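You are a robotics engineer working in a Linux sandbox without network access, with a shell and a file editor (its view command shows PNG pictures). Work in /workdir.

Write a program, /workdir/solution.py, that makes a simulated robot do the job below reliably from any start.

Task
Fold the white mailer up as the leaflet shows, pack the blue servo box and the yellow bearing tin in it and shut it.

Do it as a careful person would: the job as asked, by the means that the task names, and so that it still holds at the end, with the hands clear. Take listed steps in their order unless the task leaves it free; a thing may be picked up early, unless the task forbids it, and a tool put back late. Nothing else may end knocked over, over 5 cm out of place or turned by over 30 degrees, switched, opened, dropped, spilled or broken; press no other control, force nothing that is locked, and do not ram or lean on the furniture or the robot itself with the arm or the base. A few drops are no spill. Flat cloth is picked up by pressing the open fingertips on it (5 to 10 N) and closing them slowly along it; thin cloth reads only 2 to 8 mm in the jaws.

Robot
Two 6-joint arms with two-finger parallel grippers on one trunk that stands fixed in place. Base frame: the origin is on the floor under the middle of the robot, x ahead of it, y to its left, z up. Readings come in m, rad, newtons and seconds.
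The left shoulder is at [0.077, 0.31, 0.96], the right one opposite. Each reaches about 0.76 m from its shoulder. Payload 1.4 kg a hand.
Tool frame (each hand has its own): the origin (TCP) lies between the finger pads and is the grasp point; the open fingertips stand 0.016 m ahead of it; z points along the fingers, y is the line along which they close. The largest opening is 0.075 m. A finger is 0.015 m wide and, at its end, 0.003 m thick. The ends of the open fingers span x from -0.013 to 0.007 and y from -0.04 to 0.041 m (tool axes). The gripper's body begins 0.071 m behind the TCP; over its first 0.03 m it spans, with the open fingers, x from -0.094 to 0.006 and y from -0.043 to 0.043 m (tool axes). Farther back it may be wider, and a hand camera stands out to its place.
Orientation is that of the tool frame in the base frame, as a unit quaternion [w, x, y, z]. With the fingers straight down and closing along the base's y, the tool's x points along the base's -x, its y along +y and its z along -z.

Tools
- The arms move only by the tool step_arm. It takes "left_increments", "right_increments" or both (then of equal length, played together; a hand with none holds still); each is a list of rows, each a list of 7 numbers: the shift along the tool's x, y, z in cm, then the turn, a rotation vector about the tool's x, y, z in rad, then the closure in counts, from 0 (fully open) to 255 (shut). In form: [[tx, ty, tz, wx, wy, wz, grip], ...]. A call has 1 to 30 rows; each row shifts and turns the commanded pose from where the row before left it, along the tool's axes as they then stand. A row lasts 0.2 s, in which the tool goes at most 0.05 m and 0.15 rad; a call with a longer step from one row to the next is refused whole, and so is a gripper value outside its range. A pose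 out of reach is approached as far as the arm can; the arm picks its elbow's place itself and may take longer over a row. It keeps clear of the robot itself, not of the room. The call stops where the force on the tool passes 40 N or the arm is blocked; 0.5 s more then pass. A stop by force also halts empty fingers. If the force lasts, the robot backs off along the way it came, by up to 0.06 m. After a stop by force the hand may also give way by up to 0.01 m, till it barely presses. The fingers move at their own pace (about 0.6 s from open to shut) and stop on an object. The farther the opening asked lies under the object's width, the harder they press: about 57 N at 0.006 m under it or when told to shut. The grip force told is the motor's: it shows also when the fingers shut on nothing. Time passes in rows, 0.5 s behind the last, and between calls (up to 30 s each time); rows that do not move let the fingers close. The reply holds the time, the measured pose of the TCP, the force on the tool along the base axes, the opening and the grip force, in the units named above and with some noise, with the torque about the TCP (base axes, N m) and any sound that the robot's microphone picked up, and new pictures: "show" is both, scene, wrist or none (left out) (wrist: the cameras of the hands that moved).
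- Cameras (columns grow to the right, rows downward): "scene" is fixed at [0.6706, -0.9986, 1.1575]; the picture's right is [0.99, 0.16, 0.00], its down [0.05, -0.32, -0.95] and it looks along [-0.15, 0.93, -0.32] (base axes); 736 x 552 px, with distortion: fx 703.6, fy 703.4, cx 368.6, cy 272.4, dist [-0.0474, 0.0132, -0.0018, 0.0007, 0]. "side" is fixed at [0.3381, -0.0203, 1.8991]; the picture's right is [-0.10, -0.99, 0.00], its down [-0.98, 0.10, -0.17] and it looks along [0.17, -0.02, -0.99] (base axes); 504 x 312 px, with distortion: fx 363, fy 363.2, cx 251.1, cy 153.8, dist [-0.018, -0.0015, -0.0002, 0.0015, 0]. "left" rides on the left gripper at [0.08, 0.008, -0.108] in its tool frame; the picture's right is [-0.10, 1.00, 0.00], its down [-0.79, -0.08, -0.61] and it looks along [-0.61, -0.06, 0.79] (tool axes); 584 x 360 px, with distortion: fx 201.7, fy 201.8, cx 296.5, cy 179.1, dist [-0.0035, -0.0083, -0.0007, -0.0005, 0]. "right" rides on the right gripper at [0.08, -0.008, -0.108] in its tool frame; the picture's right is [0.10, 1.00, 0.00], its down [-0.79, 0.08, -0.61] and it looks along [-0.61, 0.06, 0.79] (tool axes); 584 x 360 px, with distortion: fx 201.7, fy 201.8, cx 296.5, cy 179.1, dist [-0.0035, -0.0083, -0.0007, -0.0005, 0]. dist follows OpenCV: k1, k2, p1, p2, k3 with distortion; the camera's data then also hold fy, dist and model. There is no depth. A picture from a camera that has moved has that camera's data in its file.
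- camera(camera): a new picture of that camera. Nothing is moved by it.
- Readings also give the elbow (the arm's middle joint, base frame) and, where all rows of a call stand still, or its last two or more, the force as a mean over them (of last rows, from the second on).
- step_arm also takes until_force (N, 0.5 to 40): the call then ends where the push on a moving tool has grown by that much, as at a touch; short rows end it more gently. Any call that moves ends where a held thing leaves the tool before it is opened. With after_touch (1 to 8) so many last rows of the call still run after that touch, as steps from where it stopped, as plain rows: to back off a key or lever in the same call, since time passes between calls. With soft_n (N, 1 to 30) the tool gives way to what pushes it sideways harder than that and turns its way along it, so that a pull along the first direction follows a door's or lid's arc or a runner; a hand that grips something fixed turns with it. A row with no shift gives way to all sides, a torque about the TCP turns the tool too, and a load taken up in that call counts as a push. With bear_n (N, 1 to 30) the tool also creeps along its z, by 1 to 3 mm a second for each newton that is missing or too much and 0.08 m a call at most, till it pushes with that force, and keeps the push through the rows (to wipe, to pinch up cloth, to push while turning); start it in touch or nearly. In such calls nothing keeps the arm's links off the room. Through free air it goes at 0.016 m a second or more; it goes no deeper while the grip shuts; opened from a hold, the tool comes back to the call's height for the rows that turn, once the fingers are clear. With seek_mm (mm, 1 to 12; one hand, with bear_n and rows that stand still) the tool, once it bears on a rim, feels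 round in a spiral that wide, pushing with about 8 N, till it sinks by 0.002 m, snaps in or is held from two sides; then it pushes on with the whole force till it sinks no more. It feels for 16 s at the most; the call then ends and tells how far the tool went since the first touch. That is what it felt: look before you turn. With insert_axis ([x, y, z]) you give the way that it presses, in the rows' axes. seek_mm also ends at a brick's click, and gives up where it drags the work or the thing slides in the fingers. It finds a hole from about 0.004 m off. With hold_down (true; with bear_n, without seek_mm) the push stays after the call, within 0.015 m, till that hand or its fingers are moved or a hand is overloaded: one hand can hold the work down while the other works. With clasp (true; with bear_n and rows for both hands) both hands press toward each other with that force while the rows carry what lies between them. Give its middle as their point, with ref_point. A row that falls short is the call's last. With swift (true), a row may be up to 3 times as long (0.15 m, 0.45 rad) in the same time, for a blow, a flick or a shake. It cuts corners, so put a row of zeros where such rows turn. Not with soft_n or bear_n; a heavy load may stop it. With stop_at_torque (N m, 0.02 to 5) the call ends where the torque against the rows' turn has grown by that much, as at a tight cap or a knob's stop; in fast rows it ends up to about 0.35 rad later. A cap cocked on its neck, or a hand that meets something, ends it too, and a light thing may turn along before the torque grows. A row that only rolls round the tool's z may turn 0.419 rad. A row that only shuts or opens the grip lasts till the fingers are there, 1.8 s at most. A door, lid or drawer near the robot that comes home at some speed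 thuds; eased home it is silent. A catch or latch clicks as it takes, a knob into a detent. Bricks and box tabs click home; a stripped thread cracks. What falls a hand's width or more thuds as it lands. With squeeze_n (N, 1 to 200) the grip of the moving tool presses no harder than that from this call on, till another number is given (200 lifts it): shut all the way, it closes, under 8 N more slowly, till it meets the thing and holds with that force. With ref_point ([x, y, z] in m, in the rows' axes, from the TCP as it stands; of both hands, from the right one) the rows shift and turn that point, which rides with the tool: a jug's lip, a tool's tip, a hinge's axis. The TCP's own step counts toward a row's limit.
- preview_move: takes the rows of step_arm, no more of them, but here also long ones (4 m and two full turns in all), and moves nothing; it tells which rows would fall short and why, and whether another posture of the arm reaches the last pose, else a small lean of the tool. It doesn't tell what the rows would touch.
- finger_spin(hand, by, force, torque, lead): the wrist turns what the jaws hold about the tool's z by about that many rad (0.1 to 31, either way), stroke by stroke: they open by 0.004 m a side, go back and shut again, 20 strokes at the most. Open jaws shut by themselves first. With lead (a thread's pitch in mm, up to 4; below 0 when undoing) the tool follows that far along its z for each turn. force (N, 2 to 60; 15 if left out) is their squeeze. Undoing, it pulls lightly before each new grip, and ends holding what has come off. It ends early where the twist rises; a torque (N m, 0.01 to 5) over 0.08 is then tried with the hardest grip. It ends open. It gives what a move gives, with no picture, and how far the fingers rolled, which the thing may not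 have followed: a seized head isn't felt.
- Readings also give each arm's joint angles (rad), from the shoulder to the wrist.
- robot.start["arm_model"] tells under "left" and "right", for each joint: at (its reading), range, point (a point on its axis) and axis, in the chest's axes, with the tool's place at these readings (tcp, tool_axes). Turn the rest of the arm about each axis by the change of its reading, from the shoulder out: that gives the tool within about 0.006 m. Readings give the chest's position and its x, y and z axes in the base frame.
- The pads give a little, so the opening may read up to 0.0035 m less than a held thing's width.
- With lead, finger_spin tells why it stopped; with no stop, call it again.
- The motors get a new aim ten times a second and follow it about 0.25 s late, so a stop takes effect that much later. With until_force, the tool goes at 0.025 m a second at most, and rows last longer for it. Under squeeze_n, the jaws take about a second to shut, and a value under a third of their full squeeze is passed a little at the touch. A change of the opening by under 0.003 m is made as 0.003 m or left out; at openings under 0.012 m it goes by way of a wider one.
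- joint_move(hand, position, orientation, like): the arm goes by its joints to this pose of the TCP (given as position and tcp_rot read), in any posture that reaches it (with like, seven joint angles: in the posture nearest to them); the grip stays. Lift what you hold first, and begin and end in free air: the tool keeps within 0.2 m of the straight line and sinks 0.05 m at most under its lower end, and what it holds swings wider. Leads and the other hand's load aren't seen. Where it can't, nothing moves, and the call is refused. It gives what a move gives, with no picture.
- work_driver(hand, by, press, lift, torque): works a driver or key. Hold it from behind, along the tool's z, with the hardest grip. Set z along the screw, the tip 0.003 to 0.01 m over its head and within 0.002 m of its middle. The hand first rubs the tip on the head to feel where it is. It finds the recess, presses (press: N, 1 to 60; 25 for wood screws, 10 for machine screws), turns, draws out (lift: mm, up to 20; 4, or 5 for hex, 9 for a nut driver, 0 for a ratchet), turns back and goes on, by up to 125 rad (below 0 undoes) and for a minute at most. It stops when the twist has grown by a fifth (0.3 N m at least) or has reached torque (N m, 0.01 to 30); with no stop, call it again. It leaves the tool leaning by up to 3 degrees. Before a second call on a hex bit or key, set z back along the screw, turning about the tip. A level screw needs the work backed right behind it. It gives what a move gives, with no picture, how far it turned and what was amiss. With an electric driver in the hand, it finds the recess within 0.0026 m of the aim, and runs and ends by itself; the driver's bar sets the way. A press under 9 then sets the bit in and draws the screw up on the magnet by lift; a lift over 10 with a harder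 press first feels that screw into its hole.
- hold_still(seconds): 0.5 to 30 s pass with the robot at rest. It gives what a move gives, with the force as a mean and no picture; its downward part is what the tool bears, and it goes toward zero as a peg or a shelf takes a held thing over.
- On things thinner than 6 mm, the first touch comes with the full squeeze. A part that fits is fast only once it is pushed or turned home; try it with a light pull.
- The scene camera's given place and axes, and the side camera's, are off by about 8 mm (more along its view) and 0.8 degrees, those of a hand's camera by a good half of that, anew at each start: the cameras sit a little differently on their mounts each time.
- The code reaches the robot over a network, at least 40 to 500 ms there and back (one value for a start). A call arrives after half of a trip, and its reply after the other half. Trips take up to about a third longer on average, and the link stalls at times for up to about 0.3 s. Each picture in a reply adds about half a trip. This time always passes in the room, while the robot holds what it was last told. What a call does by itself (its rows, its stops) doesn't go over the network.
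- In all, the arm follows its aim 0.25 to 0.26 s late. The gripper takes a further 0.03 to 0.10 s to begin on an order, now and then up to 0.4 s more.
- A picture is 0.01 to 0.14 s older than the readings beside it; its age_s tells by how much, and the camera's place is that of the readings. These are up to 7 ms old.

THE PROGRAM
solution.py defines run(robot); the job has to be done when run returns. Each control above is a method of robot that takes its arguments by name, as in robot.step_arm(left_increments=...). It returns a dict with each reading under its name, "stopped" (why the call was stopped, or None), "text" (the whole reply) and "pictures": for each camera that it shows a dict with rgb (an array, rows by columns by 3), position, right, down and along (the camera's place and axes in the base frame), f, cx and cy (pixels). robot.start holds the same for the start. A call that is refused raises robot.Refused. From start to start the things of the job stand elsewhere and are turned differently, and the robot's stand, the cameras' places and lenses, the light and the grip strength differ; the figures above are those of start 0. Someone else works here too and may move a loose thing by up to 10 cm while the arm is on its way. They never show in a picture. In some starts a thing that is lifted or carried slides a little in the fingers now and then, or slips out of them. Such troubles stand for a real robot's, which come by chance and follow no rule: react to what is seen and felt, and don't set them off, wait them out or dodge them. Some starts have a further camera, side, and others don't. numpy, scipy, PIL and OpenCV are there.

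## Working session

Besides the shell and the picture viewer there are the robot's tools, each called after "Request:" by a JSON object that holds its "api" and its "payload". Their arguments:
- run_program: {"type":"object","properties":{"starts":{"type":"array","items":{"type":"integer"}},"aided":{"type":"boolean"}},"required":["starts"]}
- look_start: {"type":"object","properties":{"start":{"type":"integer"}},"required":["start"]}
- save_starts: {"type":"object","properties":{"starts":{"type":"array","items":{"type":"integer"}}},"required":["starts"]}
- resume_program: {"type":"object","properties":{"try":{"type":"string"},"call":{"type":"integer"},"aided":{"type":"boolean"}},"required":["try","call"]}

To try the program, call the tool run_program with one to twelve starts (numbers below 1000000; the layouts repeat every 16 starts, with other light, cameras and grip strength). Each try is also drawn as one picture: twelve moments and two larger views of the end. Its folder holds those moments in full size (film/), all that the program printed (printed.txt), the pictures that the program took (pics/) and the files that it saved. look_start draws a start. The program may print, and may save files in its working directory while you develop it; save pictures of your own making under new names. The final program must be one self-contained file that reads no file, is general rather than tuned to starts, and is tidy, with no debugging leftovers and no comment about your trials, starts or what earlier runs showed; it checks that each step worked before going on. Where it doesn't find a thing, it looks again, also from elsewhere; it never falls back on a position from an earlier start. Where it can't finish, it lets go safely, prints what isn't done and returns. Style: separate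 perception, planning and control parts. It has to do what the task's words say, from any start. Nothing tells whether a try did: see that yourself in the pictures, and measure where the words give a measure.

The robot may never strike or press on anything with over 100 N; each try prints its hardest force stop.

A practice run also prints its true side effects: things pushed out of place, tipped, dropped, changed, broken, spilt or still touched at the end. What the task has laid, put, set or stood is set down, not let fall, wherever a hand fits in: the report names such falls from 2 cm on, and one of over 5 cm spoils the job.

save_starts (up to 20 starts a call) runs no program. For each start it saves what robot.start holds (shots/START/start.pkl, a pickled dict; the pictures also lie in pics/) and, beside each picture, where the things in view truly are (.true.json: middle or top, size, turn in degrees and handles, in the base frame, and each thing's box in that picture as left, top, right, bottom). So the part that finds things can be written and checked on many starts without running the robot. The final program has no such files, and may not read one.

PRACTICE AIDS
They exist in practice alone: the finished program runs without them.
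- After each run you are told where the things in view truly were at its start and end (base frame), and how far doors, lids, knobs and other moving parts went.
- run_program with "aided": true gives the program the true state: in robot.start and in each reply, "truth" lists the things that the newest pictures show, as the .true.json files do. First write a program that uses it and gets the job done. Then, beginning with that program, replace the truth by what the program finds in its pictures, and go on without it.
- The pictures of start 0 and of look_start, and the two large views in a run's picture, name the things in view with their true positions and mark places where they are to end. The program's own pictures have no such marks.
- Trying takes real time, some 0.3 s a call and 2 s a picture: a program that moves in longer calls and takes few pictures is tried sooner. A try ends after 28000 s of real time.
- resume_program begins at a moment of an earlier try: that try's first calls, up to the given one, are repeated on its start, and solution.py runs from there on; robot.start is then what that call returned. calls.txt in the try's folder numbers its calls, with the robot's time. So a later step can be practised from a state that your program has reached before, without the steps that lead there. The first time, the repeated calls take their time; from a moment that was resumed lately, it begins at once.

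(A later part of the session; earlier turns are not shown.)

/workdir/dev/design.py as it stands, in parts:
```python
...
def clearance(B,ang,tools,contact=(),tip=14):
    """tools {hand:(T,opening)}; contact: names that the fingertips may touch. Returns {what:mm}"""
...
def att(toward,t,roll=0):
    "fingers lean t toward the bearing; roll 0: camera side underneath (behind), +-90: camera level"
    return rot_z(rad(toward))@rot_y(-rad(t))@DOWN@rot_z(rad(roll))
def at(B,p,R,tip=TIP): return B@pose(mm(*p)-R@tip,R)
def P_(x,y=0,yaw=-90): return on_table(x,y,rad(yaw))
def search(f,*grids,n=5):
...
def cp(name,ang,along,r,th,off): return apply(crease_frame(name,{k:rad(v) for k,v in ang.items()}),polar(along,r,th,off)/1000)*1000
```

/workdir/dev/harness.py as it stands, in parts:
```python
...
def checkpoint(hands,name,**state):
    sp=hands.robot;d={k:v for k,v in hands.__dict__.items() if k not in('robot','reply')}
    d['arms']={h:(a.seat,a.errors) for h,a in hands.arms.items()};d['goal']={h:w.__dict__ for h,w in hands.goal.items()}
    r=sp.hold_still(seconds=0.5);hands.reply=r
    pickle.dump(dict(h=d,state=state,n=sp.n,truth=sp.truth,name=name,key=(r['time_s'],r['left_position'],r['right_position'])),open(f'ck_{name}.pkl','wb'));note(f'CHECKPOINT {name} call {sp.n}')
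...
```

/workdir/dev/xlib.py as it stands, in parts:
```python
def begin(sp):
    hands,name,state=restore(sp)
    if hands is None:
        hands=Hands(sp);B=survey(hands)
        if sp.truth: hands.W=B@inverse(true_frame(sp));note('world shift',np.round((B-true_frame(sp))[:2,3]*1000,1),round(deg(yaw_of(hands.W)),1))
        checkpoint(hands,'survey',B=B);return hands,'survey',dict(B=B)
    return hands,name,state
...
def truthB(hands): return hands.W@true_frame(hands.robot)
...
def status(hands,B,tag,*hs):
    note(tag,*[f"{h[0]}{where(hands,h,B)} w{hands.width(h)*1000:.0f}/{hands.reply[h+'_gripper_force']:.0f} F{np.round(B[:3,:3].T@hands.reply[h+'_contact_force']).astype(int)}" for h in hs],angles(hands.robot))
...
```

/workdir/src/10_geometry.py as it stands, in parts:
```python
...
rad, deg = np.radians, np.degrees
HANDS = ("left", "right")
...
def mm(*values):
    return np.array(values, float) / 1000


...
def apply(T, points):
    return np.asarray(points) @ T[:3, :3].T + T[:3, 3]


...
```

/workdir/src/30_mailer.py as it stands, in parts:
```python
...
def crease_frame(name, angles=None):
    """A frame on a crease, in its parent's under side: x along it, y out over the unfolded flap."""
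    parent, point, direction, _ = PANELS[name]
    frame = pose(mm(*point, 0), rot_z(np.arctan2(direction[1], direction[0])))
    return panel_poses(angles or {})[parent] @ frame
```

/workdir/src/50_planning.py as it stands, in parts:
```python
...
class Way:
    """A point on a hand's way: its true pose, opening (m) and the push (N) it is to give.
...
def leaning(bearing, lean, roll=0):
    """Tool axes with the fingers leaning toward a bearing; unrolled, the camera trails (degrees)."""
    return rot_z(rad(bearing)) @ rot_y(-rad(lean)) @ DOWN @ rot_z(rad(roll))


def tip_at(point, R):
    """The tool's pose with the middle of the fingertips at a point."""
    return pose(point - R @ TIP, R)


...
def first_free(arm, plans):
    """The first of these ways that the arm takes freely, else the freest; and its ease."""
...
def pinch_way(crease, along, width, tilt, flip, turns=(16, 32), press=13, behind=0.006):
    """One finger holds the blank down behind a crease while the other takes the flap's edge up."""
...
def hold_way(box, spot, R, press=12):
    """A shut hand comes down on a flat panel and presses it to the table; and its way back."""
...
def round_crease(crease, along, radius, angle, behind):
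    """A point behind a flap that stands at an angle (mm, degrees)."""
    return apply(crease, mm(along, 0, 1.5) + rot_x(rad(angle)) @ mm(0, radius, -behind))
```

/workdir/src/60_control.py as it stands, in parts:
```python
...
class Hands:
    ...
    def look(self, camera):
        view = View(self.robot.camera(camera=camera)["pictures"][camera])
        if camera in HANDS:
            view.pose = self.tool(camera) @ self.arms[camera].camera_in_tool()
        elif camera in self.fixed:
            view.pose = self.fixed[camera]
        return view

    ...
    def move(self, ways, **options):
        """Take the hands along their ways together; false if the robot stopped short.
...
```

```bash
cd /workdir; cat src/40_perception.py; for f in dev/harness.py dev/xlib.py dev/x.py dev/mk dev/lg dev/core.py dev/design.py dev/d1.py dev/mont.py; do echo "#### $f"; cat $f; done
```

```text
# ======================================================================================
# Perception
# ======================================================================================

class View:
    """A picture with its lens and the camera's pose (x right, y down, z along)."""

    def __init__(self, picture):
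        self.rgb = np.ascontiguousarray(picture["rgb"])
        u, _, v = np.linalg.svd(np.array([picture[k] for k in ("right", "down", "along")], float).T)
        self.pose = pose(picture["position"], u @ v)
        self.focal = np.array([picture["f"], picture.get("fy", picture["f"])], float)
        self.centre = np.array([picture["cx"], picture["cy"]], float)
        self.distortion = np.array(picture.get("dist", np.zeros(5)), float)
        self.size = np.array(self.rgb.shape[1::-1])
        colour = self.rgb.astype(np.float32)
        self.grey = gaussian_filter(colour.mean(2), 0.7)
        self.blue = gaussian_filter(np.log(colour[..., 2] + 15), 0.7)
        self.paleness = gaussian_filter(np.log((colour[..., 2] + 8) / (colour[..., 0] + 8)), 1.0)
        dark = (self.grey < 0.42 * np.percentile(self.grey, 85)).astype(np.uint8)
        self.dark = cv2.morphologyEx(dark, cv2.MORPH_OPEN, np.ones((5, 5), np.uint8))

    def project(self, points, camera=None):
        """Pixels of points; those behind the camera land far outside the picture."""
        camera = self.pose if camera is None else camera
        local = (points - camera[:3, 3]) @ camera[:3, :3]
        depth = np.maximum(local[..., 2], 1e-4)
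        x, y = local[..., 0] / depth, local[..., 1] / depth
        k1, k2, p1, p2, k3 = self.distortion
        r2 = np.minimum(x * x + y * y, 1.2 * ((self.size / 2 / self.focal)**2).sum())
        scale = 1 + r2 * (k1 + r2 * (k2 + r2 * k3))
        xc, yc = np.clip(x, -2, 2), np.clip(y, -2, 2)
        bent = np.stack([x * scale + 2 * p1 * xc * yc + p2 * (r2 + 2 * xc * xc),
                         y * scale + p1 * (r2 + 2 * yc * yc) + 2 * p2 * xc * yc], -1)
        return bent * self.focal + self.centre

    def inside(self, pixels, border=3):
        return ((pixels > border) & (pixels < self.size - 1 - border)).all(-1)

    def rays(self, pixels):
        lens = np.array([[self.focal[0], 0, self.centre[0]], [0, self.focal[1], self.centre[1]],
                         [0, 0, 1]])
        flat = cv2.undistortPoints(np.asarray(pixels, float).reshape(-1, 1, 2), lens,
                                   self.distortion).reshape(-1, 2)
        return np.column_stack([flat, np.ones(len(flat))]) @ self.pose[:3, :3].T

    def on_plane(self, pixels, z):
        rays, eye = self.rays(pixels), self.pose[:3, 3]
        return eye + rays * ((z - eye[2]) / np.minimum(rays[:, 2], -1e-3))[:, None]


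def sample(image, pixels, order=1):
    return map_coordinates(image, [pixels[..., 1], pixels[..., 0]], order=order, mode="nearest")


def search_blank(views, near=None):
    """The flat blank's rough place on the table by its shape, and how well it matches."""
    cell, half = 0.004, 75
    centre, reach = ((0.42, 0.0), (80, 110)) if near is None else (near[:2, 3], (36, 36))
    xs, ys = (c + cell * np.arange(-r - half, r + half + 1) for c, r in zip(centre, reach))
    table = np.stack([*np.meshgrid(xs, ys), np.full((len(ys), len(xs)), TABLE_Z + BOARD)], -1)
    evidence = np.zeros(table.shape[:2], np.float32)
    for view in views:
        pixels = view.project(table)
        seen = view.inside(pixels) & (sample(view.dark, pixels, 0) == 0)
        pale = sample(view.paleness, pixels)
        if seen.sum() > 500:
            wood = np.percentile(pale[seen], 25)
            white = max(np.percentile(pale[seen], 97), wood + 0.2)
            evidence += seen * np.clip((pale - (wood + white) / 2) * 3 / (white - wood), -1, 1)
    evidence = np.clip(evidence, -1, 1).astype(np.float32)
    x, y = np.meshgrid(*[cell * np.arange(-half, half + 1)] * 2)
    mask = blank_mask(x, y).astype(np.float32)
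    template = (2 * mask - 1) * np.abs(mask - gaussian_filter(mask, 4))
    template /= np.abs(template).sum()
    yaws = np.arange(-180, 180, 3.0) if near is None else deg(yaw_of(near)) + np.arange(-45, 46, 1.5)
    best = (-1.0, None)
    for yaw in yaws:
        turn = cv2.getRotationMatrix2D((half, half), -yaw, 1)
        scores = cv2.matchTemplate(evidence, cv2.warpAffine(template, turn, template.shape),
                                   cv2.TM_CCORR)
        _, score, _, (i, j) = cv2.minMaxLoc(scores)
        if score > best[0]:
            best = (score, on_table(xs[i + half], ys[j + half], rad(yaw)))
    return best[1], best[0]


RIM, RIM_NORMALS = blank_rim()


def strongest_step(steps, offsets):
    """For each row of a filter's answers the place of its peak, between samples, and its height."""
    k = np.clip(steps.argmax(1), 1, len(offsets) - 2)
    a, b, c = (steps[np.arange(len(k)), k + d] for d in (-1, 0, 1))
    fraction = np.clip(0.5 * (a - c) / np.minimum(a - 2 * b + c, -1e-9), -1, 1)
    return offsets[k] + fraction * (offsets[1] - offsets[0]), b


class Sighting:
    """A camera's pose in the flat blank's frame, fitted to the rim in one picture."""

    def __init__(self, view, blank):
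        start, shift = inverse(blank) @ view.pose, np.zeros(6)
        hidden = cv2.dilate(view.dark, np.ones((7, 7), np.uint8))
        along = np.cross([0, 0, 1], RIM_NORMALS)

        def camera(v):
            return pose(start[:3, 3] + v[:3], rot_exp(v[3:]) @ start[:3, :3])

        self.count = 0
        for radius in (14, 10, 7, 5, 3, 3):
            pixels = view.project(RIM, camera(shift))
            tangent = view.project(RIM + 0.001 * along, camera(shift)) - pixels
            normal = np.column_stack([-tangent[:, 1], tangent[:, 0]])
            normal /= np.linalg.norm(normal, axis=1)[:, None] + 1e-9
            offsets = np.arange(-radius - 0.5, radius + 0.6, 0.5)
            profile = sample(view.paleness if radius > 5 else view.blue,
                             pixels[:, None] + offsets[None, :, None] * normal[:, None])
            offset, height = strongest_step(profile[:, :-2] - profile[:, 2:], offsets[1:-1])
            found = pixels + offset[:, None] * normal
            use = (height > 0.035) & view.inside(found) & (sample(hidden, found, 0) == 0)
            if use.sum() < 40:
                return

            def misfit(v):
                off = ((view.project(RIM[use], camera(v)) - found[use]) * normal[use]).sum(1)
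                return np.concatenate([off, 20 * v[:3], 4 * v[3:]])

            fit = least_squares(misfit, shift, loss="cauchy", f_scale=max(0.5, radius / 5),
                                x_scale=0.01, max_nfev=12)
            shift = fit.x
        close = np.abs(fit.fun[:-6]) < 0.8
        if close.mean() > 0.7:
            self.count = close.sum()
        self.camera = camera(shift)
        self.covariance = 0.35 * np.linalg.inv(fit.jac.T @ fit.jac)

    def misfit(self, camera, slack=0.0):
        """How far another pose of the camera lies from the sighting, in standard deviations."""
        off = np.concatenate([camera[:3, 3] - self.camera[:3, 3],
                              rot_log(camera[:3, :3] @ self.camera[:3, :3].T)])
        spread = self.covariance + np.diag([0.0004 + slack] * 3 + [0.0015 + 3 * slack] * 3)**2
        return np.linalg.solve(np.linalg.cholesky(spread), off)


FINGERTIP_CORNERS = np.array([mm(6.0, -38.8, 14.0), mm(6.0, 38.8, 14.0)])


def find_fingertips(views, seat):
    """The pixels of the open fingertips, which stay dark in all pictures of a hand's camera."""
    brightest = np.max([v.rgb.mean(2) / np.percentile(v.grey, 85) for v in views], 0)
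    found = []
    for u, v in views[0].project(FINGERTIP_CORNERS, seat).astype(int) - 20:
        window = cv2.resize(brightest[v:v + 48, u:u + 41].astype(np.float32), None, fx=5, fy=5,
                            interpolation=cv2.INTER_CUBIC)
        level = (np.percentile(window[-50:], 8) + np.median(window[:60])) / 2
        count, labels, stats, _ = cv2.connectedComponentsWithStats((window < level).astype(np.uint8))
        rows, columns = np.nonzero(labels == 1 + stats[1:, 4].argmax()) if count > 1 else ([0], [0])
        top = np.min(rows)
        if top < 3:
            return None
        found.append([u + (columns[rows < top + 8].mean() + 0.5) / 5 - 0.5, v + top / 5 - 0.5])
    return np.array(found)


def calibrate(arms, records, fingertips, places):
    """Fit the arms' errors and the blank's places to the sightings of the flat blank.

    A record is (hand, joints, heading, sighting, index into places). Returns the places
    and each record's misfit.
    """
    loads = [weight_load(hand, q) for hand, q, *_ in records]

    def unpack(x):
        for k, hand in enumerate(HANDS):
            arms[hand].errors = x[36 * k:36 * k + 36].reshape(6, 6) * ArmModel.SPREAD
        return [on_table(*v) for v in 0.01 * x[72:].reshape(-1, 3)]

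    def sighting_misfits(x):
        blanks = unpack(x)
        seats = {hand: arms[hand].camera_in_tool() for hand in HANDS}
        return [seen.misfit(inverse(blanks[k]) @ arms[hand].tool(q, heading, load) @ seats[hand])
                for (hand, q, heading, seen, k), load in zip(records, loads)]

    def misfit(x):
        parts = sighting_misfits(x)
        for hand, (view, pixels) in fingertips.items():
            seat = arms[hand].camera_in_tool()
            parts.append((view.project(FINGERTIP_CORNERS, seat) - pixels).ravel() / 0.25)
        off = np.concatenate(parts)
        return np.concatenate([off / (1 + (off / 4)**2)**0.25, x[:72]])

    start = np.concatenate([(arms[hand].errors / ArmModel.SPREAD).ravel() for hand in HANDS]
                           + [100 * np.array([*T[:2, 3], yaw_of(T)]) for T in places])
    x = least_squares(misfit, start, max_nfev=10, ftol=1e-4).x
    return unpack(x), [np.linalg.norm(m) for m in sighting_misfits(x)]


#### dev/harness.py
# development only
import pickle,glob,os,time,traceback
np.set_printoptions(precision=4,suppress=True,linewidth=170)
_LOG=open('log.txt','w');SHOTS=[]
def note(*a): print(*a,file=_LOG,flush=True)
SHORT=lambda n:''.join(w[0] for w in n.replace('white mailer ','').split()).upper()
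class Spy:
    def __init__(s,robot): s.r=robot;s.start=robot.start;s.n=0;s.Refused=robot.Refused;s.last=robot.start;s.truth={};s.tag='';s._tr(robot.start)
    def _tr(s,r):
        t=r.get('truth')
        if isinstance(t,dict): t=t['things']
        s.fresh={x['name']:x for x in t or []};s.truth.update(s.fresh)
    def __getattr__(s,name):
        f=getattr(s.r,name)
        def g(**k):
            r=f(**k);s.n+=1;s._tr(r)
            if 'time_s' in r: s.last=r
            extra=[l for l in r['text'].split('\n') if l and not any(l.startswith(k) for k in('left_','right_','chest','time_s','left joints allow','right joints allow','taken','stops so far'))]
            if extra or r['stopped']: note('  #%d'%s.n,r['stopped'] or '',*extra)
            return r
        return g
_look=Hands.look
def _look2(self,camera,tag=None):
    v=_look(self,camera);sp=self.robot
    SHOTS.append(dict(tag=f'{camera} {sp.tag if tag is None else tag} #{sp.n}',cam=camera,pic=dict(rgb=v.rgb,position=v.pose[:3,3],right=v.pose[:3,0],down=v.pose[:3,1],along=v.pose[:3,2],f=v.focal[0],fy=v.focal[1],cx=v.centre[0],cy=v.centre[1],dist=v.distortion),truth=dict(sp.fresh),tools={h:self.tool(h) for h in HANDS},widths={h:self.width(h) for h in HANDS},joints={h:self.joints(h) for h in HANDS},W=getattr(self,'W',None)))
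    return v
Hands.look=_look2
def true_frame(sp):
    m=sp.truth['white mailer'];return on_table(*m['centre'][:2],rad(m['yaw']))
def angles(sp,only=None):
    m=sp.truth.get('white mailer')
    if not m: return ''
    return ' '.join(f'{SHORT(n)}={t["now"]:.0f}' for n,t in sorted(sp.fresh.items()) if 'now' in t and (SHORT(n) in only.split() if only else abs(t['now'])>0.5))+f' @{m["centre"][0]*1000:.0f},{m["centre"][1]*1000:.0f},{m["yaw"]:.0f}'+(f' tilt {m["tilt"]}' if m.get('tilt') else '')
def checkpoint(hands,name,**state):
    sp=hands.robot;d={k:v for k,v in hands.__dict__.items() if k not in('robot','reply')}
    d['arms']={h:(a.seat,a.errors) for h,a in hands.arms.items()};d['goal']={h:w.__dict__ for h,w in hands.goal.items()}
    r=sp.hold_still(seconds=0.5);hands.reply=r
    pickle.dump(dict(h=d,state=state,n=sp.n,truth=sp.truth,name=name,key=(r['time_s'],r['left_position'],r['right_position'])),open(f'ck_{name}.pkl','wb'));note(f'CHECKPOINT {name} call {sp.n}')
def restore(sp):
    r=sp.start
    if r['time_s']==0: return None,None,None
    best=None
    for f in glob.glob('/workdir/runs/*/ck_*.pkl'):
        c=pickle.load(open(f,'rb'));k=c['key'];e=abs(k[0]-r['time_s'])*0.001+np.abs(np.r_[k[1],k[2]]-np.r_[r['left_position'],r['right_position']]).sum()-1e-14*os.path.getmtime(f)
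        if best is None or e<best[0]: best=(e,c,f)
    e,c,f=best;note('resumed',f,round(e,4))
    h=Hands.__new__(Hands);h.__dict__.update(c['h']);h.robot=sp;h.reply=r;sp.n=c['n'];sp.truth={**c['truth'],**sp.truth}
    for k in HANDS:
        a=ArmModel(k,h.arms[k][0]);a.errors=h.arms[k][1];h.arms[k]=a;h.goal[k]=Way(**h.goal[k])
    return h,c['name'],c['state']
def run(robot):
    sp=Spy(robot);t=time.time()
    try: main(sp)
    except Exception: note(traceback.format_exc()[-900:])
    finally:
        note('calls',sp.n,'real',round(time.time()-t));pickle.dump(SHOTS,open('shots.pkl','wb'))
#### dev/xlib.py
def begin(sp):
    hands,name,state=restore(sp)
    if hands is None:
        hands=Hands(sp);B=survey(hands)
        if sp.truth: hands.W=B@inverse(true_frame(sp));note('world shift',np.round((B-true_frame(sp))[:2,3]*1000,1),round(deg(yaw_of(hands.W)),1))
        checkpoint(hands,'survey',B=B);return hands,'survey',dict(B=B)
    return hands,name,state
def at(B,p,R,tip=TIP): return B@pose(mm(*p)-R@tip,R)
def where(hands,h,B,tip=TIP): return np.round(apply(inverse(B)@hands.tool(h),tip)*1000,1)
def att(toward,t,roll=0): return rot_z(rad(toward))@rot_y(-rad(t))@DOWN@rot_z(rad(roll))
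def tilted(toward,t): return att(toward,t)[:,2]
def truthB(hands): return hands.W@true_frame(hands.robot)
def now(sp,n): return sp.truth['white mailer '+n]['now']
def status(hands,B,tag,*hs):
    note(tag,*[f"{h[0]}{where(hands,h,B)} w{hands.width(h)*1000:.0f}/{hands.reply[h+'_gripper_force']:.0f} F{np.round(B[:3,:3].T@hands.reply[h+'_contact_force']).astype(int)}" for h in hs],angles(hands.robot))
def lowest(R,w=0):
    "how far the fingertips' lowest corner lies under their middle (mm)"
    return 6.3*abs(R[2,0])+(4+w*500)*abs(R[2,1])

def cage(hands,A,C,nooks,press=2.0,mu=0.8,step=0.012,squeeze=1.0):
    T=np.linspace(0,1,7);P={h:np.array([apply(blend(A,C,t),mm(*nooks[h],0)) for t in T]) for h in HANDS};ways={}
    for h in HANDS:
        s=SIDE[h];R=attitude([0,0,-1],[-.5,-s,0]);I=P[OTHER[h]]-P[h];I/=np.linalg.norm(I,axis=1)[:,None]
        D=np.gradient(P[h],axis=0);D/=np.linalg.norm(D,axis=1)[:,None];dn=np.array([0,0,-press])
        out=A[:3,:3]@np.r_[np.sign(nooks[h]),0]*.009
        def W(p,f=(0,0,0),**k): return Way(pose(p-R@TIP,R),0,f,**k)
        ways[h]=[[W(P[h][0]+out+[0,0,.06]),W(P[h][0]+out+[0,0,.025]),W(P[h][0]+out,dn,step=.008,rest=1)],
                 [W(P[h][0],dn+I[0]*(squeeze+mu*press),step=.006,rest=1)],
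                 [W(P[h][k],dn+I[k]*squeeze+D[k]*mu*press,step=step) for k in range(7)]+[W(P[h][6],dn+I[6]*squeeze,rest=1)],
                 [W(P[h][6]-.006*I[6]+[0,0,.002],step=.004),W(P[h][6]-.01*I[6]+[0,0,.05],step=.02)]]
    for k in range(4):
        hands.move({h:ways[h][k] for h in HANDS})
        if k<3: status(hands,(A,A,C)[k],'cage',*HANDS)
    note('wanted',np.round((inverse(hands.W)@C)[:2,3]*1000),round(deg(yaw_of(inverse(hands.W)@C))),'got',angles(hands.robot))
#### dev/x.py
def main(sp):
    hands,name,S=begin(sp);B=S['B']
    for h,n,al,wd,sq,pr,be,flip in(('right','right lid wing',-.18,.0505,9,13,.003,1),('left','left lid wing',.18,.0505,20,22,.003,0),('right','right wall top',0,.0655,9,18,.002,1),('left','left wall top',0,.0655,20,22,.002,0)):
        B=truthB(hands);C=B@crease_frame(n);T=(10,20,30,40)
        w,e=first_free(hands.arms[h],(pinch_way(C,al,wd,t*(1 if flip else -1),flip,T,pr,be) for t in range(0,41,5)));note(n,sq,pr,round(e,1),round(deg(np.arccos(-w[0].tool[2,2]))))
        def st(tag): note(' ',tag,where(hands,h,C),round(hands.width(h)*1000,1),hands.reply[h+'_gripper_force'],angles(sp,' '.join(SHORT(k) for k in CREASES if k.startswith(n) or 'top' in n and k==h+' inner wall')))
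        hands.move({h:w[:4]});st('down')
        hands.move({h:w[4]},squeeze_n=sq);st('pinch')
        for k,t in enumerate(T): hands.move({h:w[5+k]});st(t)
        hands.move({h:w[-2:]});st('free')
        hands.move({h:park_pose(h)})
#### dev/mk
#!/bin/bash
# dev/mk experiment.py : build a development solution.py
cd /workdir; cat src/[0-9]*.py dev/harness.py dev/xlib.py $1 > solution.py; python3 -m py_compile solution.py
#### dev/lg
#!/bin/bash
d=$(ls -d /workdir/runs/* | sort -V | tail -1); sed 's/  */ /g;s/\[ /[/g' $d/log.txt | cut -c1-${1:-200}
#### dev/core.py
import glob
for _f in sorted(glob.glob('/workdir/src/[0-9]*.py')): exec(compile(open(_f).read(),_f,'exec'))
np.set_printoptions(precision=4,suppress=True,linewidth=170)
#### dev/design.py
"""offline clearance checks"""
from core import *
from scipy.spatial import cKDTree
def _ring(x0,x1,y0,y1,s,d=5):
    nx,ny=max(2,int(abs(x1-x0)/d)+1),max(2,int(abs(y1-y0)/d)+1)
    X,Y=np.linspace(x0,x1,nx),np.linspace(y0,y1,ny)
    return [(x,y,s) for x in X for y in(y0,y1)]+[(x,y,s) for x in(x0,x1) for y in Y]
_S=[0,10,25,50,66,75];_X=[-6,-13,-26,-52,-94,-94];_T=[4,5,9,20,25,25]
FINGER=np.array([p for s in np.arange(0,76,3) for p in _ring(np.interp(s,_S,_X),6.5,0,np.interp(s,_S,_T),s,4)],float)
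BODY=[p for s in(70,77,85,92,100) for p in _ring(-94,8,-48,48,s,7)]+[(x,y,s) for s in(70,100) for x in range(-90,8,10) for y in range(-40,41,10)]
BODY+=[(-44+30*np.cos(a),30*np.sin(a),s) for s in range(100,215,9) for a in np.arange(0,6.28,.3)]
BODY+=[p for s in(112,120,128,137,145) for p in _ring(72,105,-20,20,s,7)]+[p for s in(122,138) for p in _ring(-15,72,-10,10,s,7)]
BODY=np.array(BODY,float)
def _tool(P): return np.c_[P[:,0],P[:,1],16-P[:,2]]/1000
def cloud(hand,T,w):
    "world points, distance from the tip"
    F=np.vstack([FINGER*[1,s,1]+[0,s*w*500,0] for s in(1,-1)]);P=np.vstack([F,BODY]);out=[apply(T,_tool(P))];s=[P[:,2]]
    q=backward(hand,T);_,pts,ax=arm_chain(hand,q)
    out5=ax[4]*-SIDE[hand]
    for a,b,r in((pts[4]+0.03*out5,pts[4]+0.10*out5,.034),(pts[4]+0.06*out5,pts[3],.034),(pts[3],pts[2],.036)):
        u=unit(b-a);v=unit(np.cross(u,[.3,.2,1]));c=np.array([a+t*(b-a)+r*(np.cos(k)*v+np.sin(k)*np.cross(u,v)) for t in np.linspace(0,1,int(np.linalg.norm(b-a)/.015)+2) for k in np.arange(0,6.28,.5)])
        out.append(c);s.append(np.full(len(c),300))
    return np.vstack(out),np.concatenate(s),joint_room(q)
def panel_dist(P,name,T):
    L=apply(inverse(T),P)*1000;O=np.array(PANELS[name][3],float);A=O;Bv=np.roll(O,-1,0)-O
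    d=L[:,None,:2]-A;t=np.clip((d*Bv).sum(2)/((Bv**2).sum(1)+1e-9),0,1);e=np.linalg.norm(d-t[...,None]*Bv,axis=2).min(1)
    cross=((A[:,1]>L[:,None,1])!=(A[:,1]+Bv[:,1]>L[:,None,1]))&(L[:,None,0]<A[:,0]+Bv[:,0]*(L[:,None,1]-A[:,1])/(Bv[:,1]+1e-12))
    e[cross.sum(1)%2==1]=0
    return np.hypot(e,np.abs(L[:,2]-1.5))-1.5
def clearance(B,ang,tools,contact=(),tip=14):
    """tools {hand:(T,opening)}; contact: names that the fingertips may touch. Returns {what:mm}"""
    poses=panel_poses({k:rad(v) for k,v in ang.items()});out={};C={}
    for h,(T,w) in tools.items():
        P,s,room=cloud(h,T,w);C[h]=P;out[h[0]+':reach']=deg(room)*3
        out[h[0]+':table']=(P[s>tip,2].min()-TABLE_Z)*1000
        out[h[0]+':shelf']=np.maximum(P[:,0]-0.16,np.maximum(P[:,2]-0.9,0.8-P[:,2])).min()*1000
        for n in PANELS:
            Tn=B@poses[n];O=np.array(PANELS[n][3]);c=apply(Tn,np.r_[O.mean(0),0]/1000)
            m=np.linalg.norm(P-c,axis=1)<np.linalg.norm(O-O.mean(0),axis=1).max()/1000+0.03
            if n in contact: m&=s>tip
            if m.any(): out[h[0]+':'+n]=panel_dist(P[m],n,Tn).min()+(4 if n in contact else 0)
    if len(C)==2: out['hands']=cKDTree(C['left']).query(C['right'],distance_upper_bound=0.06)[0].min()*1000-12
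    return out
def worst(c,n=3,below=12): return ', '.join(f'{k} {v:.0f}' for k,v in sorted(c.items(),key=lambda kv:kv[1])[:n] if v<below)
def draw(B,ang,tools,size=420,span=0.62):
    poses=panel_poses({k:rad(v) for k,v in ang.items()});ims=[]
    for (u,v),c in(((0,1),(0,.04)),((0,2),(0,.2)),((1,2),(.04,.2))):
        im=np.full((size,size,3),255,np.uint8);px=lambda P:np.c_[size/2+(P[:,u]-c[0])*size/span,size/2-(P[:,v]-c[1])*size/span].astype(np.int32)
        for h,(T,w) in tools.items():
            p=px(apply(inverse(B),cloud(h,T,w)[0]));p=p[((p>=0)&(p<size)).all(1)];im[p[:,1],p[:,0]]=(255,0,0) if h=='left' else (0,130,0)
        for n in PANELS: O=np.array(PANELS[n][3])/1000;cv2.polylines(im,[px(apply(poses[n],np.c_[O,np.full(len(O),.0015)]))],True,(0,0,0),1)
        ims.append(im)
    return np.hstack(ims)

def tilted(toward,t): return np.array([np.cos(rad(toward))*np.sin(rad(t)),np.sin(rad(toward))*np.sin(rad(t)),-np.cos(rad(t))])
def att(toward,t,roll=0):
    "fingers lean t toward the bearing; roll 0: camera side underneath (behind), +-90: camera level"
    return rot_z(rad(toward))@rot_y(-rad(t))@DOWN@rot_z(rad(roll))
def at(B,p,R,tip=TIP): return B@pose(mm(*p)-R@tip,R)
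def P_(x,y=0,yaw=-90): return on_table(x,y,rad(yaw))
def search(f,*grids,n=5):
    import itertools
    out=[]
    for g in itertools.product(*grids):
        c={}
        for d in f(*g):
            for k,v in d.items(): c[k]=min(c.get(k,99),v)
            if min(c.values())<-15: break
        out.append((min(c.values()),g,worst(c,4,25)))
    for o in sorted(out,key=lambda o:-o[0])[:n]: print(round(o[0]),o[1],o[2])
def polar(along,r,th,off=0): return np.array([along,r*np.cos(rad(th))+off*np.sin(rad(th)),1.5+r*np.sin(rad(th))-off*np.cos(rad(th))])
def cp(name,ang,along,r,th,off): return apply(crease_frame(name,{k:rad(v) for k,v in ang.items()}),polar(along,r,th,off)/1000)*1000
#### dev/d1.py
from design import *
Bs=[P_(.32),P_(.40)]
print('holder1')
def f(b,l,r,x,y):
    for B in Bs: yield clearance(B,{'back wall':105,'lid':6},{'right':(at(B,(x,y,7),att(b,l,r)),0)},['floor','front wall'])
search(f,range(135,181,15),(20,30,40),(-90,-45,0,45,90),(70,),(-20,0),n=4)
print('holder2')
def f(b,l,r,x,y):
    for B in Bs:
        for th in(110,140): yield clearance(B,{'back wall':th,'lid':6},{'right':(at(B,(x,y,7),att(b,l,r)),0)},['floor','right outer wall','right wall top','right inner wall','right front ear'])
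search(f,range(150,196,15),(20,30,40),(-90,-45,0,45,90),(150,),(-20,),n=4)
print('pusher')
def f(b,l,r,b2,l2):
    for B in Bs:
        for th in(0,30,60,90,120,145):
            u=min(th/60,1)
            yield clearance(B,{'back wall':th,'left lid wing':15},{'left':(at(B,cp('back wall',{},-125+12*u,124,th,-5+11*u),att(b+(b2-b)*u,l+(l2-l)*u,r)),0)},['left lid wing'],tip=30)
search(f,(0,10),(55,),(-90,90),(0,-10,-20),(55,65,75),n=4)
#### dev/mont.py
import sys,cv2,numpy as np,glob,pickle
def mont(ims,cols,w,out='/tmp/a.png',labels=None):
    h=max(int(i.shape[0]*w/i.shape[1]) for i in ims);T=[]
    for k,i in enumerate(ims):
        t=np.zeros((h,w,3),np.uint8);hh=int(i.shape[0]*w/i.shape[1]);t[:hh]=cv2.resize(i,(w,hh),interpolation=cv2.INTER_AREA if w<i.shape[1] else cv2.INTER_CUBIC)
        if labels: cv2.putText(t,str(labels[k]),(4,16),0,0.5,(255,40,40),1,cv2.LINE_AA)
        T.append(t)
    while len(T)%cols: T.append(np.zeros_like(T[0]))
    cv2.imwrite(out,np.vstack([np.hstack(T[i:i+cols]) for i in range(0,len(T),cols)])[...,::-1])
def last(): return sorted(glob.glob('/workdir/runs/*'),key=lambda s:int(s.split('/')[-1].split('_')[0]))[-1]
if __name__=='__main__':
    S=pickle.load(open(last()+'/shots.pkl','rb'))
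    idx=eval(sys.argv[3]) if len(sys.argv)>3 else range(len(S))
    mont([S[i]['pic']['rgb'] for i in idx],int(sys.argv[1]),int(sys.argv[2]),labels=[f'{i} {S[i]["tag"]}' for i in idx])
```

```bash
cd /workdir; ls runs/029_start2 runs/029_start2/film; cat shots/2/pics/*scene*.true.json | head -c 3500; ls shots/2 shots/2/pics
```

```text
runs/029_start2:
calls.txt
film
film.png
log.txt
printed.txt
shots.pkl
solution.py

runs/029_start2/film:
00_91s.png
01_97s.png
02_104s.png
03_111s.png
04_118s.png
05_124s.png
06_139s.png
07_150s.png
08_159s.png
09_171s.png
10_181s.png
11_187s.png
{"time_s": 0.0, "things": [{"name": "white mailer", "centre": [0.41, 0.05, 0.741], "size": [0.196, 0.113, 0.003], "yaw": -77.0, "tilt": 0, "foot_top_z": [0.74, 0.743], "box": [279, 300, 384, 342]}, {"name": "blue servo box", "centre": [0.467, 0.336, 0.75], "size": [0.075, 0.046, 0.02], "yaw": -33.0, "tilt": 0, "foot_top_z": [0.74, 0.76], "box": [297, 265, 335, 281]}, {"name": "white mailer inside", "top": [0.414, 0.051, 0.743], "size": [0.152, 0.086], "yaw": -77.0}, {"name": "yellow bearing tin", "centre": [0.488, -0.346, 0.748], "size": [0.049, 0.049, 0.016], "yaw": 44.0, "tilt": 0, "foot_top_z": [0.74, 0.756], "box": [450, 385, 487, 411]}, {"name": "white mailer right front ear", "centre": [0.354, -0.086, 0.741], "handles": [[0.362, -0.104, 0.741]], "moves": "turns", "axis": [-0.98, -0.22, 0.0], "pivot": [0.346, -0.062, 0.741], "now": -0.0, "shut_open": [90.0, 0.0], "box": [298, 341, 341, 356]}, {"name": "white mailer right outer wall", "centre": [0.438, -0.075, 0.741], "moves": "turns", "axis": [-0.98, -0.22, 0.0], "pivot": [0.432, -0.046, 0.741], "now": -0.0, "shut_open": [90.0, 0.0], "box": [329, 328, 405, 353]}, {"name": "white mailer right wall top", "centre": [0.445, -0.107, 0.741], "moves":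 "turns", "axis": [-0.98, -0.22, 0.0], "pivot": [0.445, -0.103, 0.741], "now": 0.0, "shut_open": [90.0, 0.0], "box": [349, 338, 404, 353]}, {"name": "white mailer right inner wall", "centre": [0.453, -0.138, 0.741], "handles": [[0.457, -0.159, 0.741]], "moves": "turns", "axis": [-0.98, -0.22, 0.0], "pivot": [0.446, -0.11, 0.741], "now": 0.0, "shut_open": [90.0, 0.0], "box": [350, 340, 424, 366]}, {"name": "white mailer front wall", "centre": [0.326, 0.031, 0.741], "moves": "turns", "axis": [-0.22, 0.98, 0.0], "pivot": [0.355, 0.037, 0.741], "now": 0.0, "shut_open": [90.0, 0.0], "box": [250, 310, 328, 348]}, {"name": "white mailer right back ear", "centre": [0.519, -0.048, 0.741], "handles": [[0.519, -0.068, 0.741]], "moves": "turns", "axis": [-0.98, -0.22, 0.0], "pivot": [0.515, -0.023, 0.741], "now": 0.0, "shut_open": [90.0, 0.0], "box": [385, 322, 419, 337]}, {"name": "white mailer back wall", "centre": [0.494, 0.069, 0.741], "moves": "turns", "axis": [0.22, -0.98, 0.0], "pivot": [0.465, 0.062, 0.741], "now": -0.0, "shut_open": [90.0, 0.0], "box": [330, 295, 411, 328]}, {"name": "white mailer left front ear", "centre": [0.301, 0.148, 0.741], "handles": [[0.3, 0.168, 0.741]], "moves": "turns", "axis": [0.98, 0.22, 0.0], "pivot": [0.304, 0.123, 0.741], "now": -0.0, "shut_open": [90.0, 0.0], "box": [246, 303, 277, 316]}, {"name": "white mailer left outer wall", "centre": [0.381, 0.175, 0.741], "moves": "turns", "axis": [0.98, 0.22, 0.0], "pivot": [0.388, 0.146, 0.741], "now": -0.0, "shut_open": [90.0, 0.0], "box": [265, 292, 329, 311]}, {"name": "white mailer right lid wing", "centre": [0.601, -0.018, 0.741], "handles": [[0.617, -0.035, 0.741]], "moves": "turns", "axis": [-0.98, -0.22, 0.0], "pivot": [0.594, 0.002, 0.741], "now": 0.0, "shut_open": [90.0, 0.0], "box": [409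, 310, 462, 324]}, {"name": "white mailer left inner wall", "centre": [0.367, 0.238, 0.741], "handles": [[0.362, 0.259, 0.741]], "moves": "turns", "axis": [0.98, 0.22, 0.0], "pivot": [0.373, 0.21, 0.741], "now": 0.0, "shut_open": [90.0, 0.0], "box": [255, 286, 312, 302]}, {"name": "white mailer left wall top", "centre": [0.374, 0.207, 0.741], "moves": "turns", "axis": [0.98, 0.22, 0.0], "pivot": [0.375, 0.203, 0.741], "now": 0.0, "shut_open": [90.0, 0.0], "box": [265, 292, 313shots/2:
pics
start.pkl

shots/2/pics:
000_left.json
000_left.png
000_left.true.json
000_right.json
000_right.png
000_right.true.json
000_scene.json
000_scene.png
000_scene.true.json
000_side.json
000_side.png
000_side.true.json
```

View /workdir/start0/pics/000_scene.png

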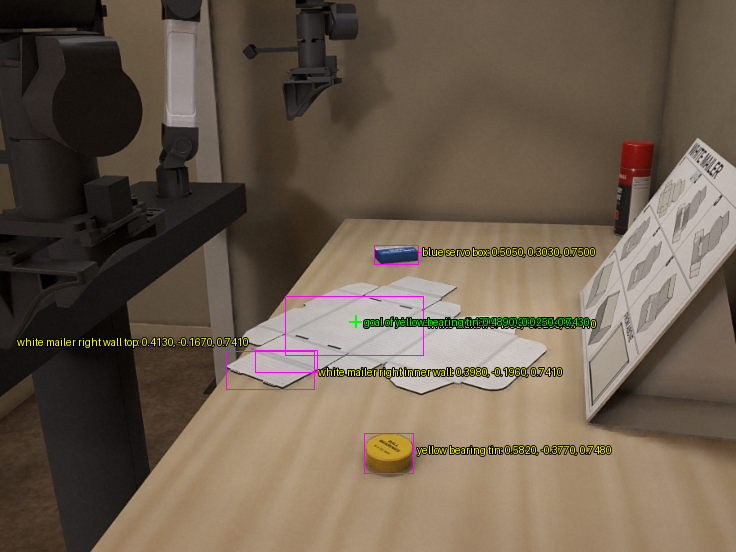

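View /workdir/runs/029_start2/film.png

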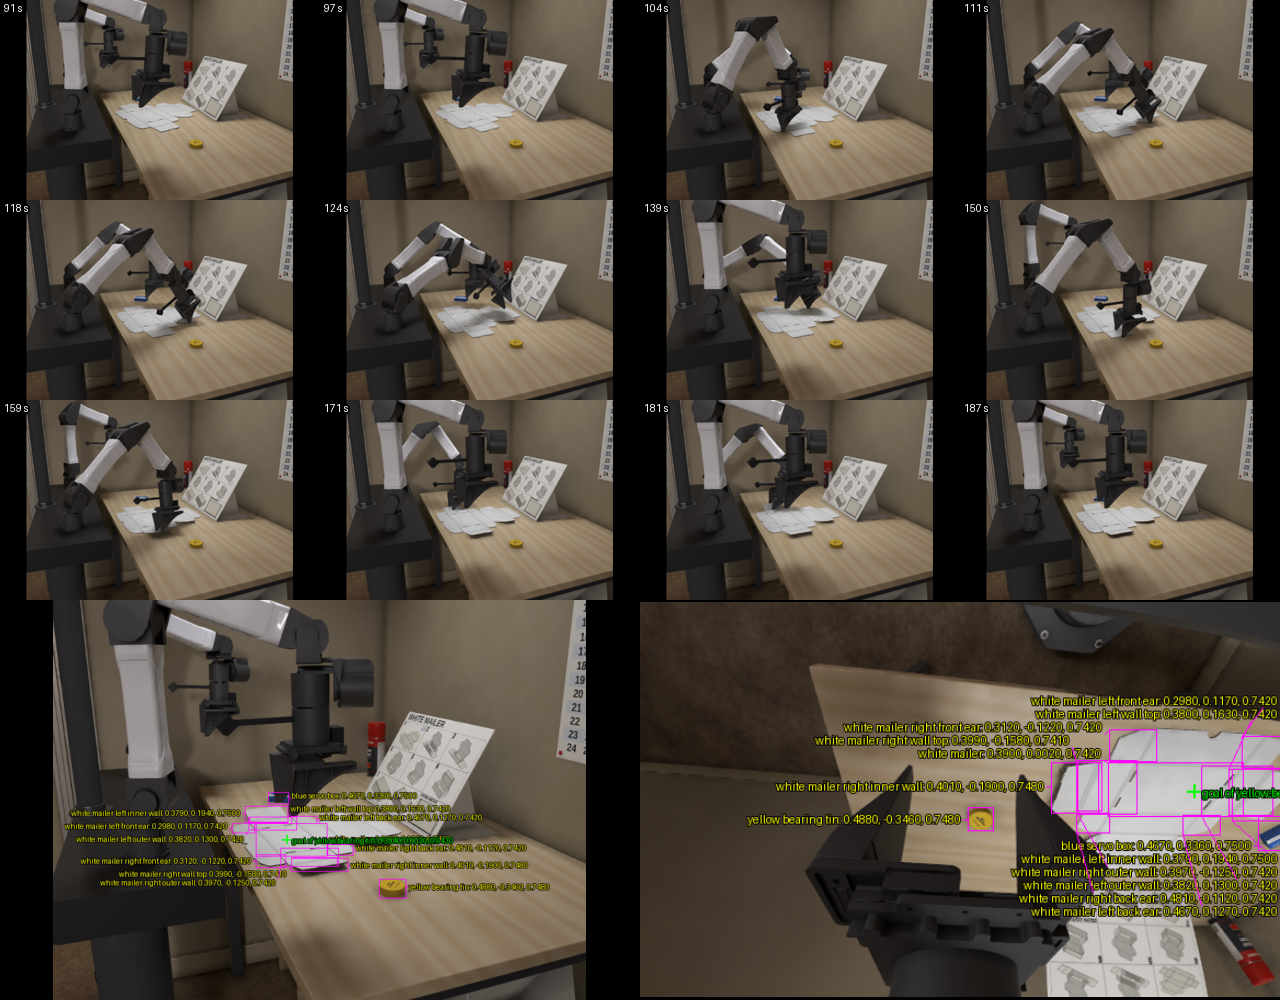

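```bash
cd /workdir; dev/lg 160; ls pics | head; ls /tmp/*.png
```

```text
resumed /workdir/runs/027_start2/ck_P.pkl 0.0004
right lid wing 9 13 6.2 35
 down [-177.1 27.8 6.4] 61.7 0.0 RLW=0 @391,6,-86
 pinch [-177. 27.3 6.9] 48.8 6.6 RLW=0 @392,3,-86
 10 [-176.9 24.2 11.2] 48.5 5.8 RLW=9 @392,3,-86
 20 [-176.9 23.4 16.2] 45.7 7.9 RLW=19 @392,3,-86
 30 [-176.6 21.1 20. ] 45.7 7.3 RLW=29 @392,3,-86
 40 [-177.5 18.6 24.2] 45.5 5.9 RLW=39 @392,3,-86
 free [-179.8 22.7 80.2] 75.0 0.2 RLW=12 @392,3,-86
left lid wing 20 22 5.7 35
 #52 stopped in row 18 (left hand): the arm was blocked (hand on something outside); the commanded pose is now the measured one stopped in row 18 (left hand): t
 down [174. 28.5 3.9] 61.5 0.0 LLW=0 @392,3,-86
 #53 stopped in row 8 (left hand): the arm was blocked (hand on something outside); the commanded pose is now the measured one stopped in row 8 (left hand): the
 pinch [176.1 27.8 4. ] 44.0 0.0 LLW=0 @392,4,-86
 #54 stopped in row 4 (left hand): the arm was blocked (hand on something outside); the commanded pose is now the measured one stopped in row 4 (left hand): the
 10 [175.1 27.6 7.4] 37.2 0.1 LLW=0 @391,2,-87
 20 [176.5 24.7 15.6] 36.5 0.1 LLW=0 @390,2,-86
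 30 [176.5 23. 19.5] 36.2 0.2 LLW=0 @390,2,-86
 40 [177.1 20.5 23.1] 36.0 0.1 LLW=0 @390,2,-86
 free [171. 24.4 57.8] 75.0 0.1 LLW=0 @390,1,-87
right wall top 9 18 4.2 2
 down [-0. 35.9 2. ] 74.7 0.1 RIW=-0 RWT=0 @390,1,-87
 pinch [0.5 36.2 2.1] 64.8 7.7 RIW=-0 RWT=1 @389,-4,-86
 10 [-0.1 34.5 7.6] 64.5 7.0 RIW=5 RWT=5 @389,-4,-87
 20 [0.6 33.3 14. ] 61.7 9.7 RIW=11 RWT=10 @389,-3,-87
 30 [1.1 31.4 19.1] 61.2 7.2 RIW=17 RWT=14 @389,-3,-87
 40 [1.7 29.5 24.3] 56.0 6.3 RIW=36 RWT=6 @390,-2,-87
 free [-2.9 29.4 82.8] 75.0 0.1 RIW=13 RWT=-0 @390,-1,-87
left wall top 20 22 2.6 2
 down [-9.8 38.5 4.2] 74.7 0.0 LIW=0 LWT=1 @390,-1,-87
 pinch [-11.8 38.6 3.9] 62.5 15.8 LIW=-0 LWT=1 @389,5,-87
 10 [-9.6 37.2 9.8] 62.2 16.1 LIW=5 LWT=5 @389,5,-87
 20 [-10. 36.9 16. ] 59.2 16.0 LIW=15 LWT=7 @389,5,-87
 30 [-10.6 35. 21.8] 58.5 15.1 LIW=28 LWT=5 @389,5,-87
 40 [-10.7 32.6 26.5] 57.3 14.3 LIW=42 LWT=2 @389,5,-87
 free [-4.3 32.1 74.7] 75.0 0.0 LIW=15 LWT=1 @390,2,-87
calls 75 real 140
/tmp/a.png
/tmp/all_scene.png
/tmp/all_side.png
```

```bash
cd /workdir/dev; cat > d4.py <<'E'
from design import *
Bs=[P_(.32),P_(.40)]
print('single holder')
def f(b,l,r,x,y):
    for B in Bs:
        for th in(140,125): yield clearance(B,{'back wall':th,'lid':6},{'right':(at(B,(x,y,7),att(b,l,r)),0)},['floor','front wall','right outer wall','right wall top'])
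search(f,range(105,181,15),(45,52),(-90,-60,-30,0,30,60,90),(75,),(-35,),n=6)
print('pusher')
def f(b,l,r,b2,l2):
    for B in Bs:
        for th in(0,30,60,90,120,145):
            u=min(th/60,1)
            yield clearance(B,{'back wall':th,'left lid wing':45},{'left':(at(B,cp('back wall',{},-105+25*min(th/20,1),124,th,-6+14*min(th/20,1)),att(b+(b2-b)*u,l+(l2-l)*u,r)),0)},['left lid wing','lid'],tip=60)
search(f,(0,10),(50,),(-90,90),(0,-10,-20),(45,55,65,75),n=6)
E
time python3 d4.py
```

```text
single holder
-1 (150, 45, -60, 75, -35) r:lid -1, r:tuck flap -1, r:right lid wing -1, r:shelf -1
-1 (165, 45, 0, 75, -35) r:right lid wing -1, r:lid -1, r:tuck flap -1, r:right inner wall 11
-1 (165, 45, -30, 75, -35) r:right lid wing -1, r:tuck flap -1, r:lid -1, r:table 11
-1 (120, 45, 0, 75, -35) r:right lid wing -1, r:lid -1, r:tuck flap -1, r:shelf 0
-1 (180, 45, -30, 75, -35) r:lid -1, r:tuck flap -1, r:right lid wing -1, r:table 11
-1 (135, 45, -30, 75, -35) r:right lid wing -1, r:tuck flap -1, r:lid -1, r:shelf 3
pusher
5 (10, 50, -90, 0, 65) l:left lid wing 5, l:shelf 15, l:table 16, l:tuck flap 18
5 (10, 50, -90, 0, 75) l:left lid wing 5, l:shelf 15, l:table 16, l:tuck flap 20
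4 (10, 50, -90, 0, 55) l:left lid wing 4, l:shelf 15, l:tuck flap 16, l:table 16
3 (10, 50, -90, 0, 45) l:left lid wing 3, l:tuck flap 12, l:shelf 15, l:table 16
-26 (0, 50, -90, 0, 45) l:reach -26, l:left lid wing 4, l:tuck flap 10, l:shelf 15
-26 (0, 50, -90, 0, 55) l:reach -26, l:left lid wing 4, l:tuck flap 13, l:shelf 15
real	0m8.063s
user	0m7.950s
sys	0m0.132s
```

```bash
cd /workdir; cat >> dev/xlib.py <<'E'
def W(B,p,R,opening=0,push=(0,0,0),**k): return Way(tip_at(apply(B,mm(*p)),B[:3,:3]@R),opening,B[:3,:3]@np.array(push,float),**k)
def polar(name,along,r,th,off,ang={}): return round_crease(crease_frame(name,{k:rad(v) for k,v in ang.items()}),along,r,th,off)*1000
def lift(hands,B,h,n,al,wd,turns=(17,34,50),wait=4,press=14,be=.003):
    flip=int(h=='right');C=B@crease_frame(n)
    w,e=first_free(hands.arms[h],(pinch_way(C,al,wd,t*(1 if flip else -1),flip,turns,press,be) for t in range(0,41,5)))
    hands.move({h:w[:4]});hands.move({h:w[4:-2]},squeeze_n=9);status(hands,B,'pinch',h)
    hands.robot.hold_still(seconds=wait)
    hands.move({h:w[-2:]});status(hands,B,'free',h)
E
cat > dev/x.py <<'E'
def main(sp):
    hands,name,S=begin(sp);B=truthB(hands)
    lift(hands,B,'left','left lid wing',.18,.0505)
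    B=truthB(hands)
    on,off=hold_way(B,(70,-5),leaning(150,38,-90))
    R=leaning(10,50,-85)
    hands.move({'left':[W(B,(-165,180,70),R),W(B,(-160,180,30),R),W(B,(-155,180,9),R,step=.008),W(B,(-155,180,9),R,rest=1)],'right':on});status(hands,B,'ready',*HANDS)
    checkpoint(hands,'wing',B=B)
    for x in(-130,-115,-102): hands.move({'left':W(B,(x,180,9),R,step=.008)});status(hands,B,'in','left')
    for th,x,o in((10,-95,0),(20,-82,6),(40,-78,8),(70,-75,8),(105,-72,8)):
        R=leaning(10-10*min(th/60,1),50+10*min(th/60,1),-85)
        hands.move({'left':W(B,polar('back wall',x,124,th,o),R,step=.012)});status(hands,B,th,'left')
        if th in(20,105): hands.look('scene')
    checkpoint(hands,'b105',B=B)
E
dev/mk dev/x.py
```

```text
(no output)
```

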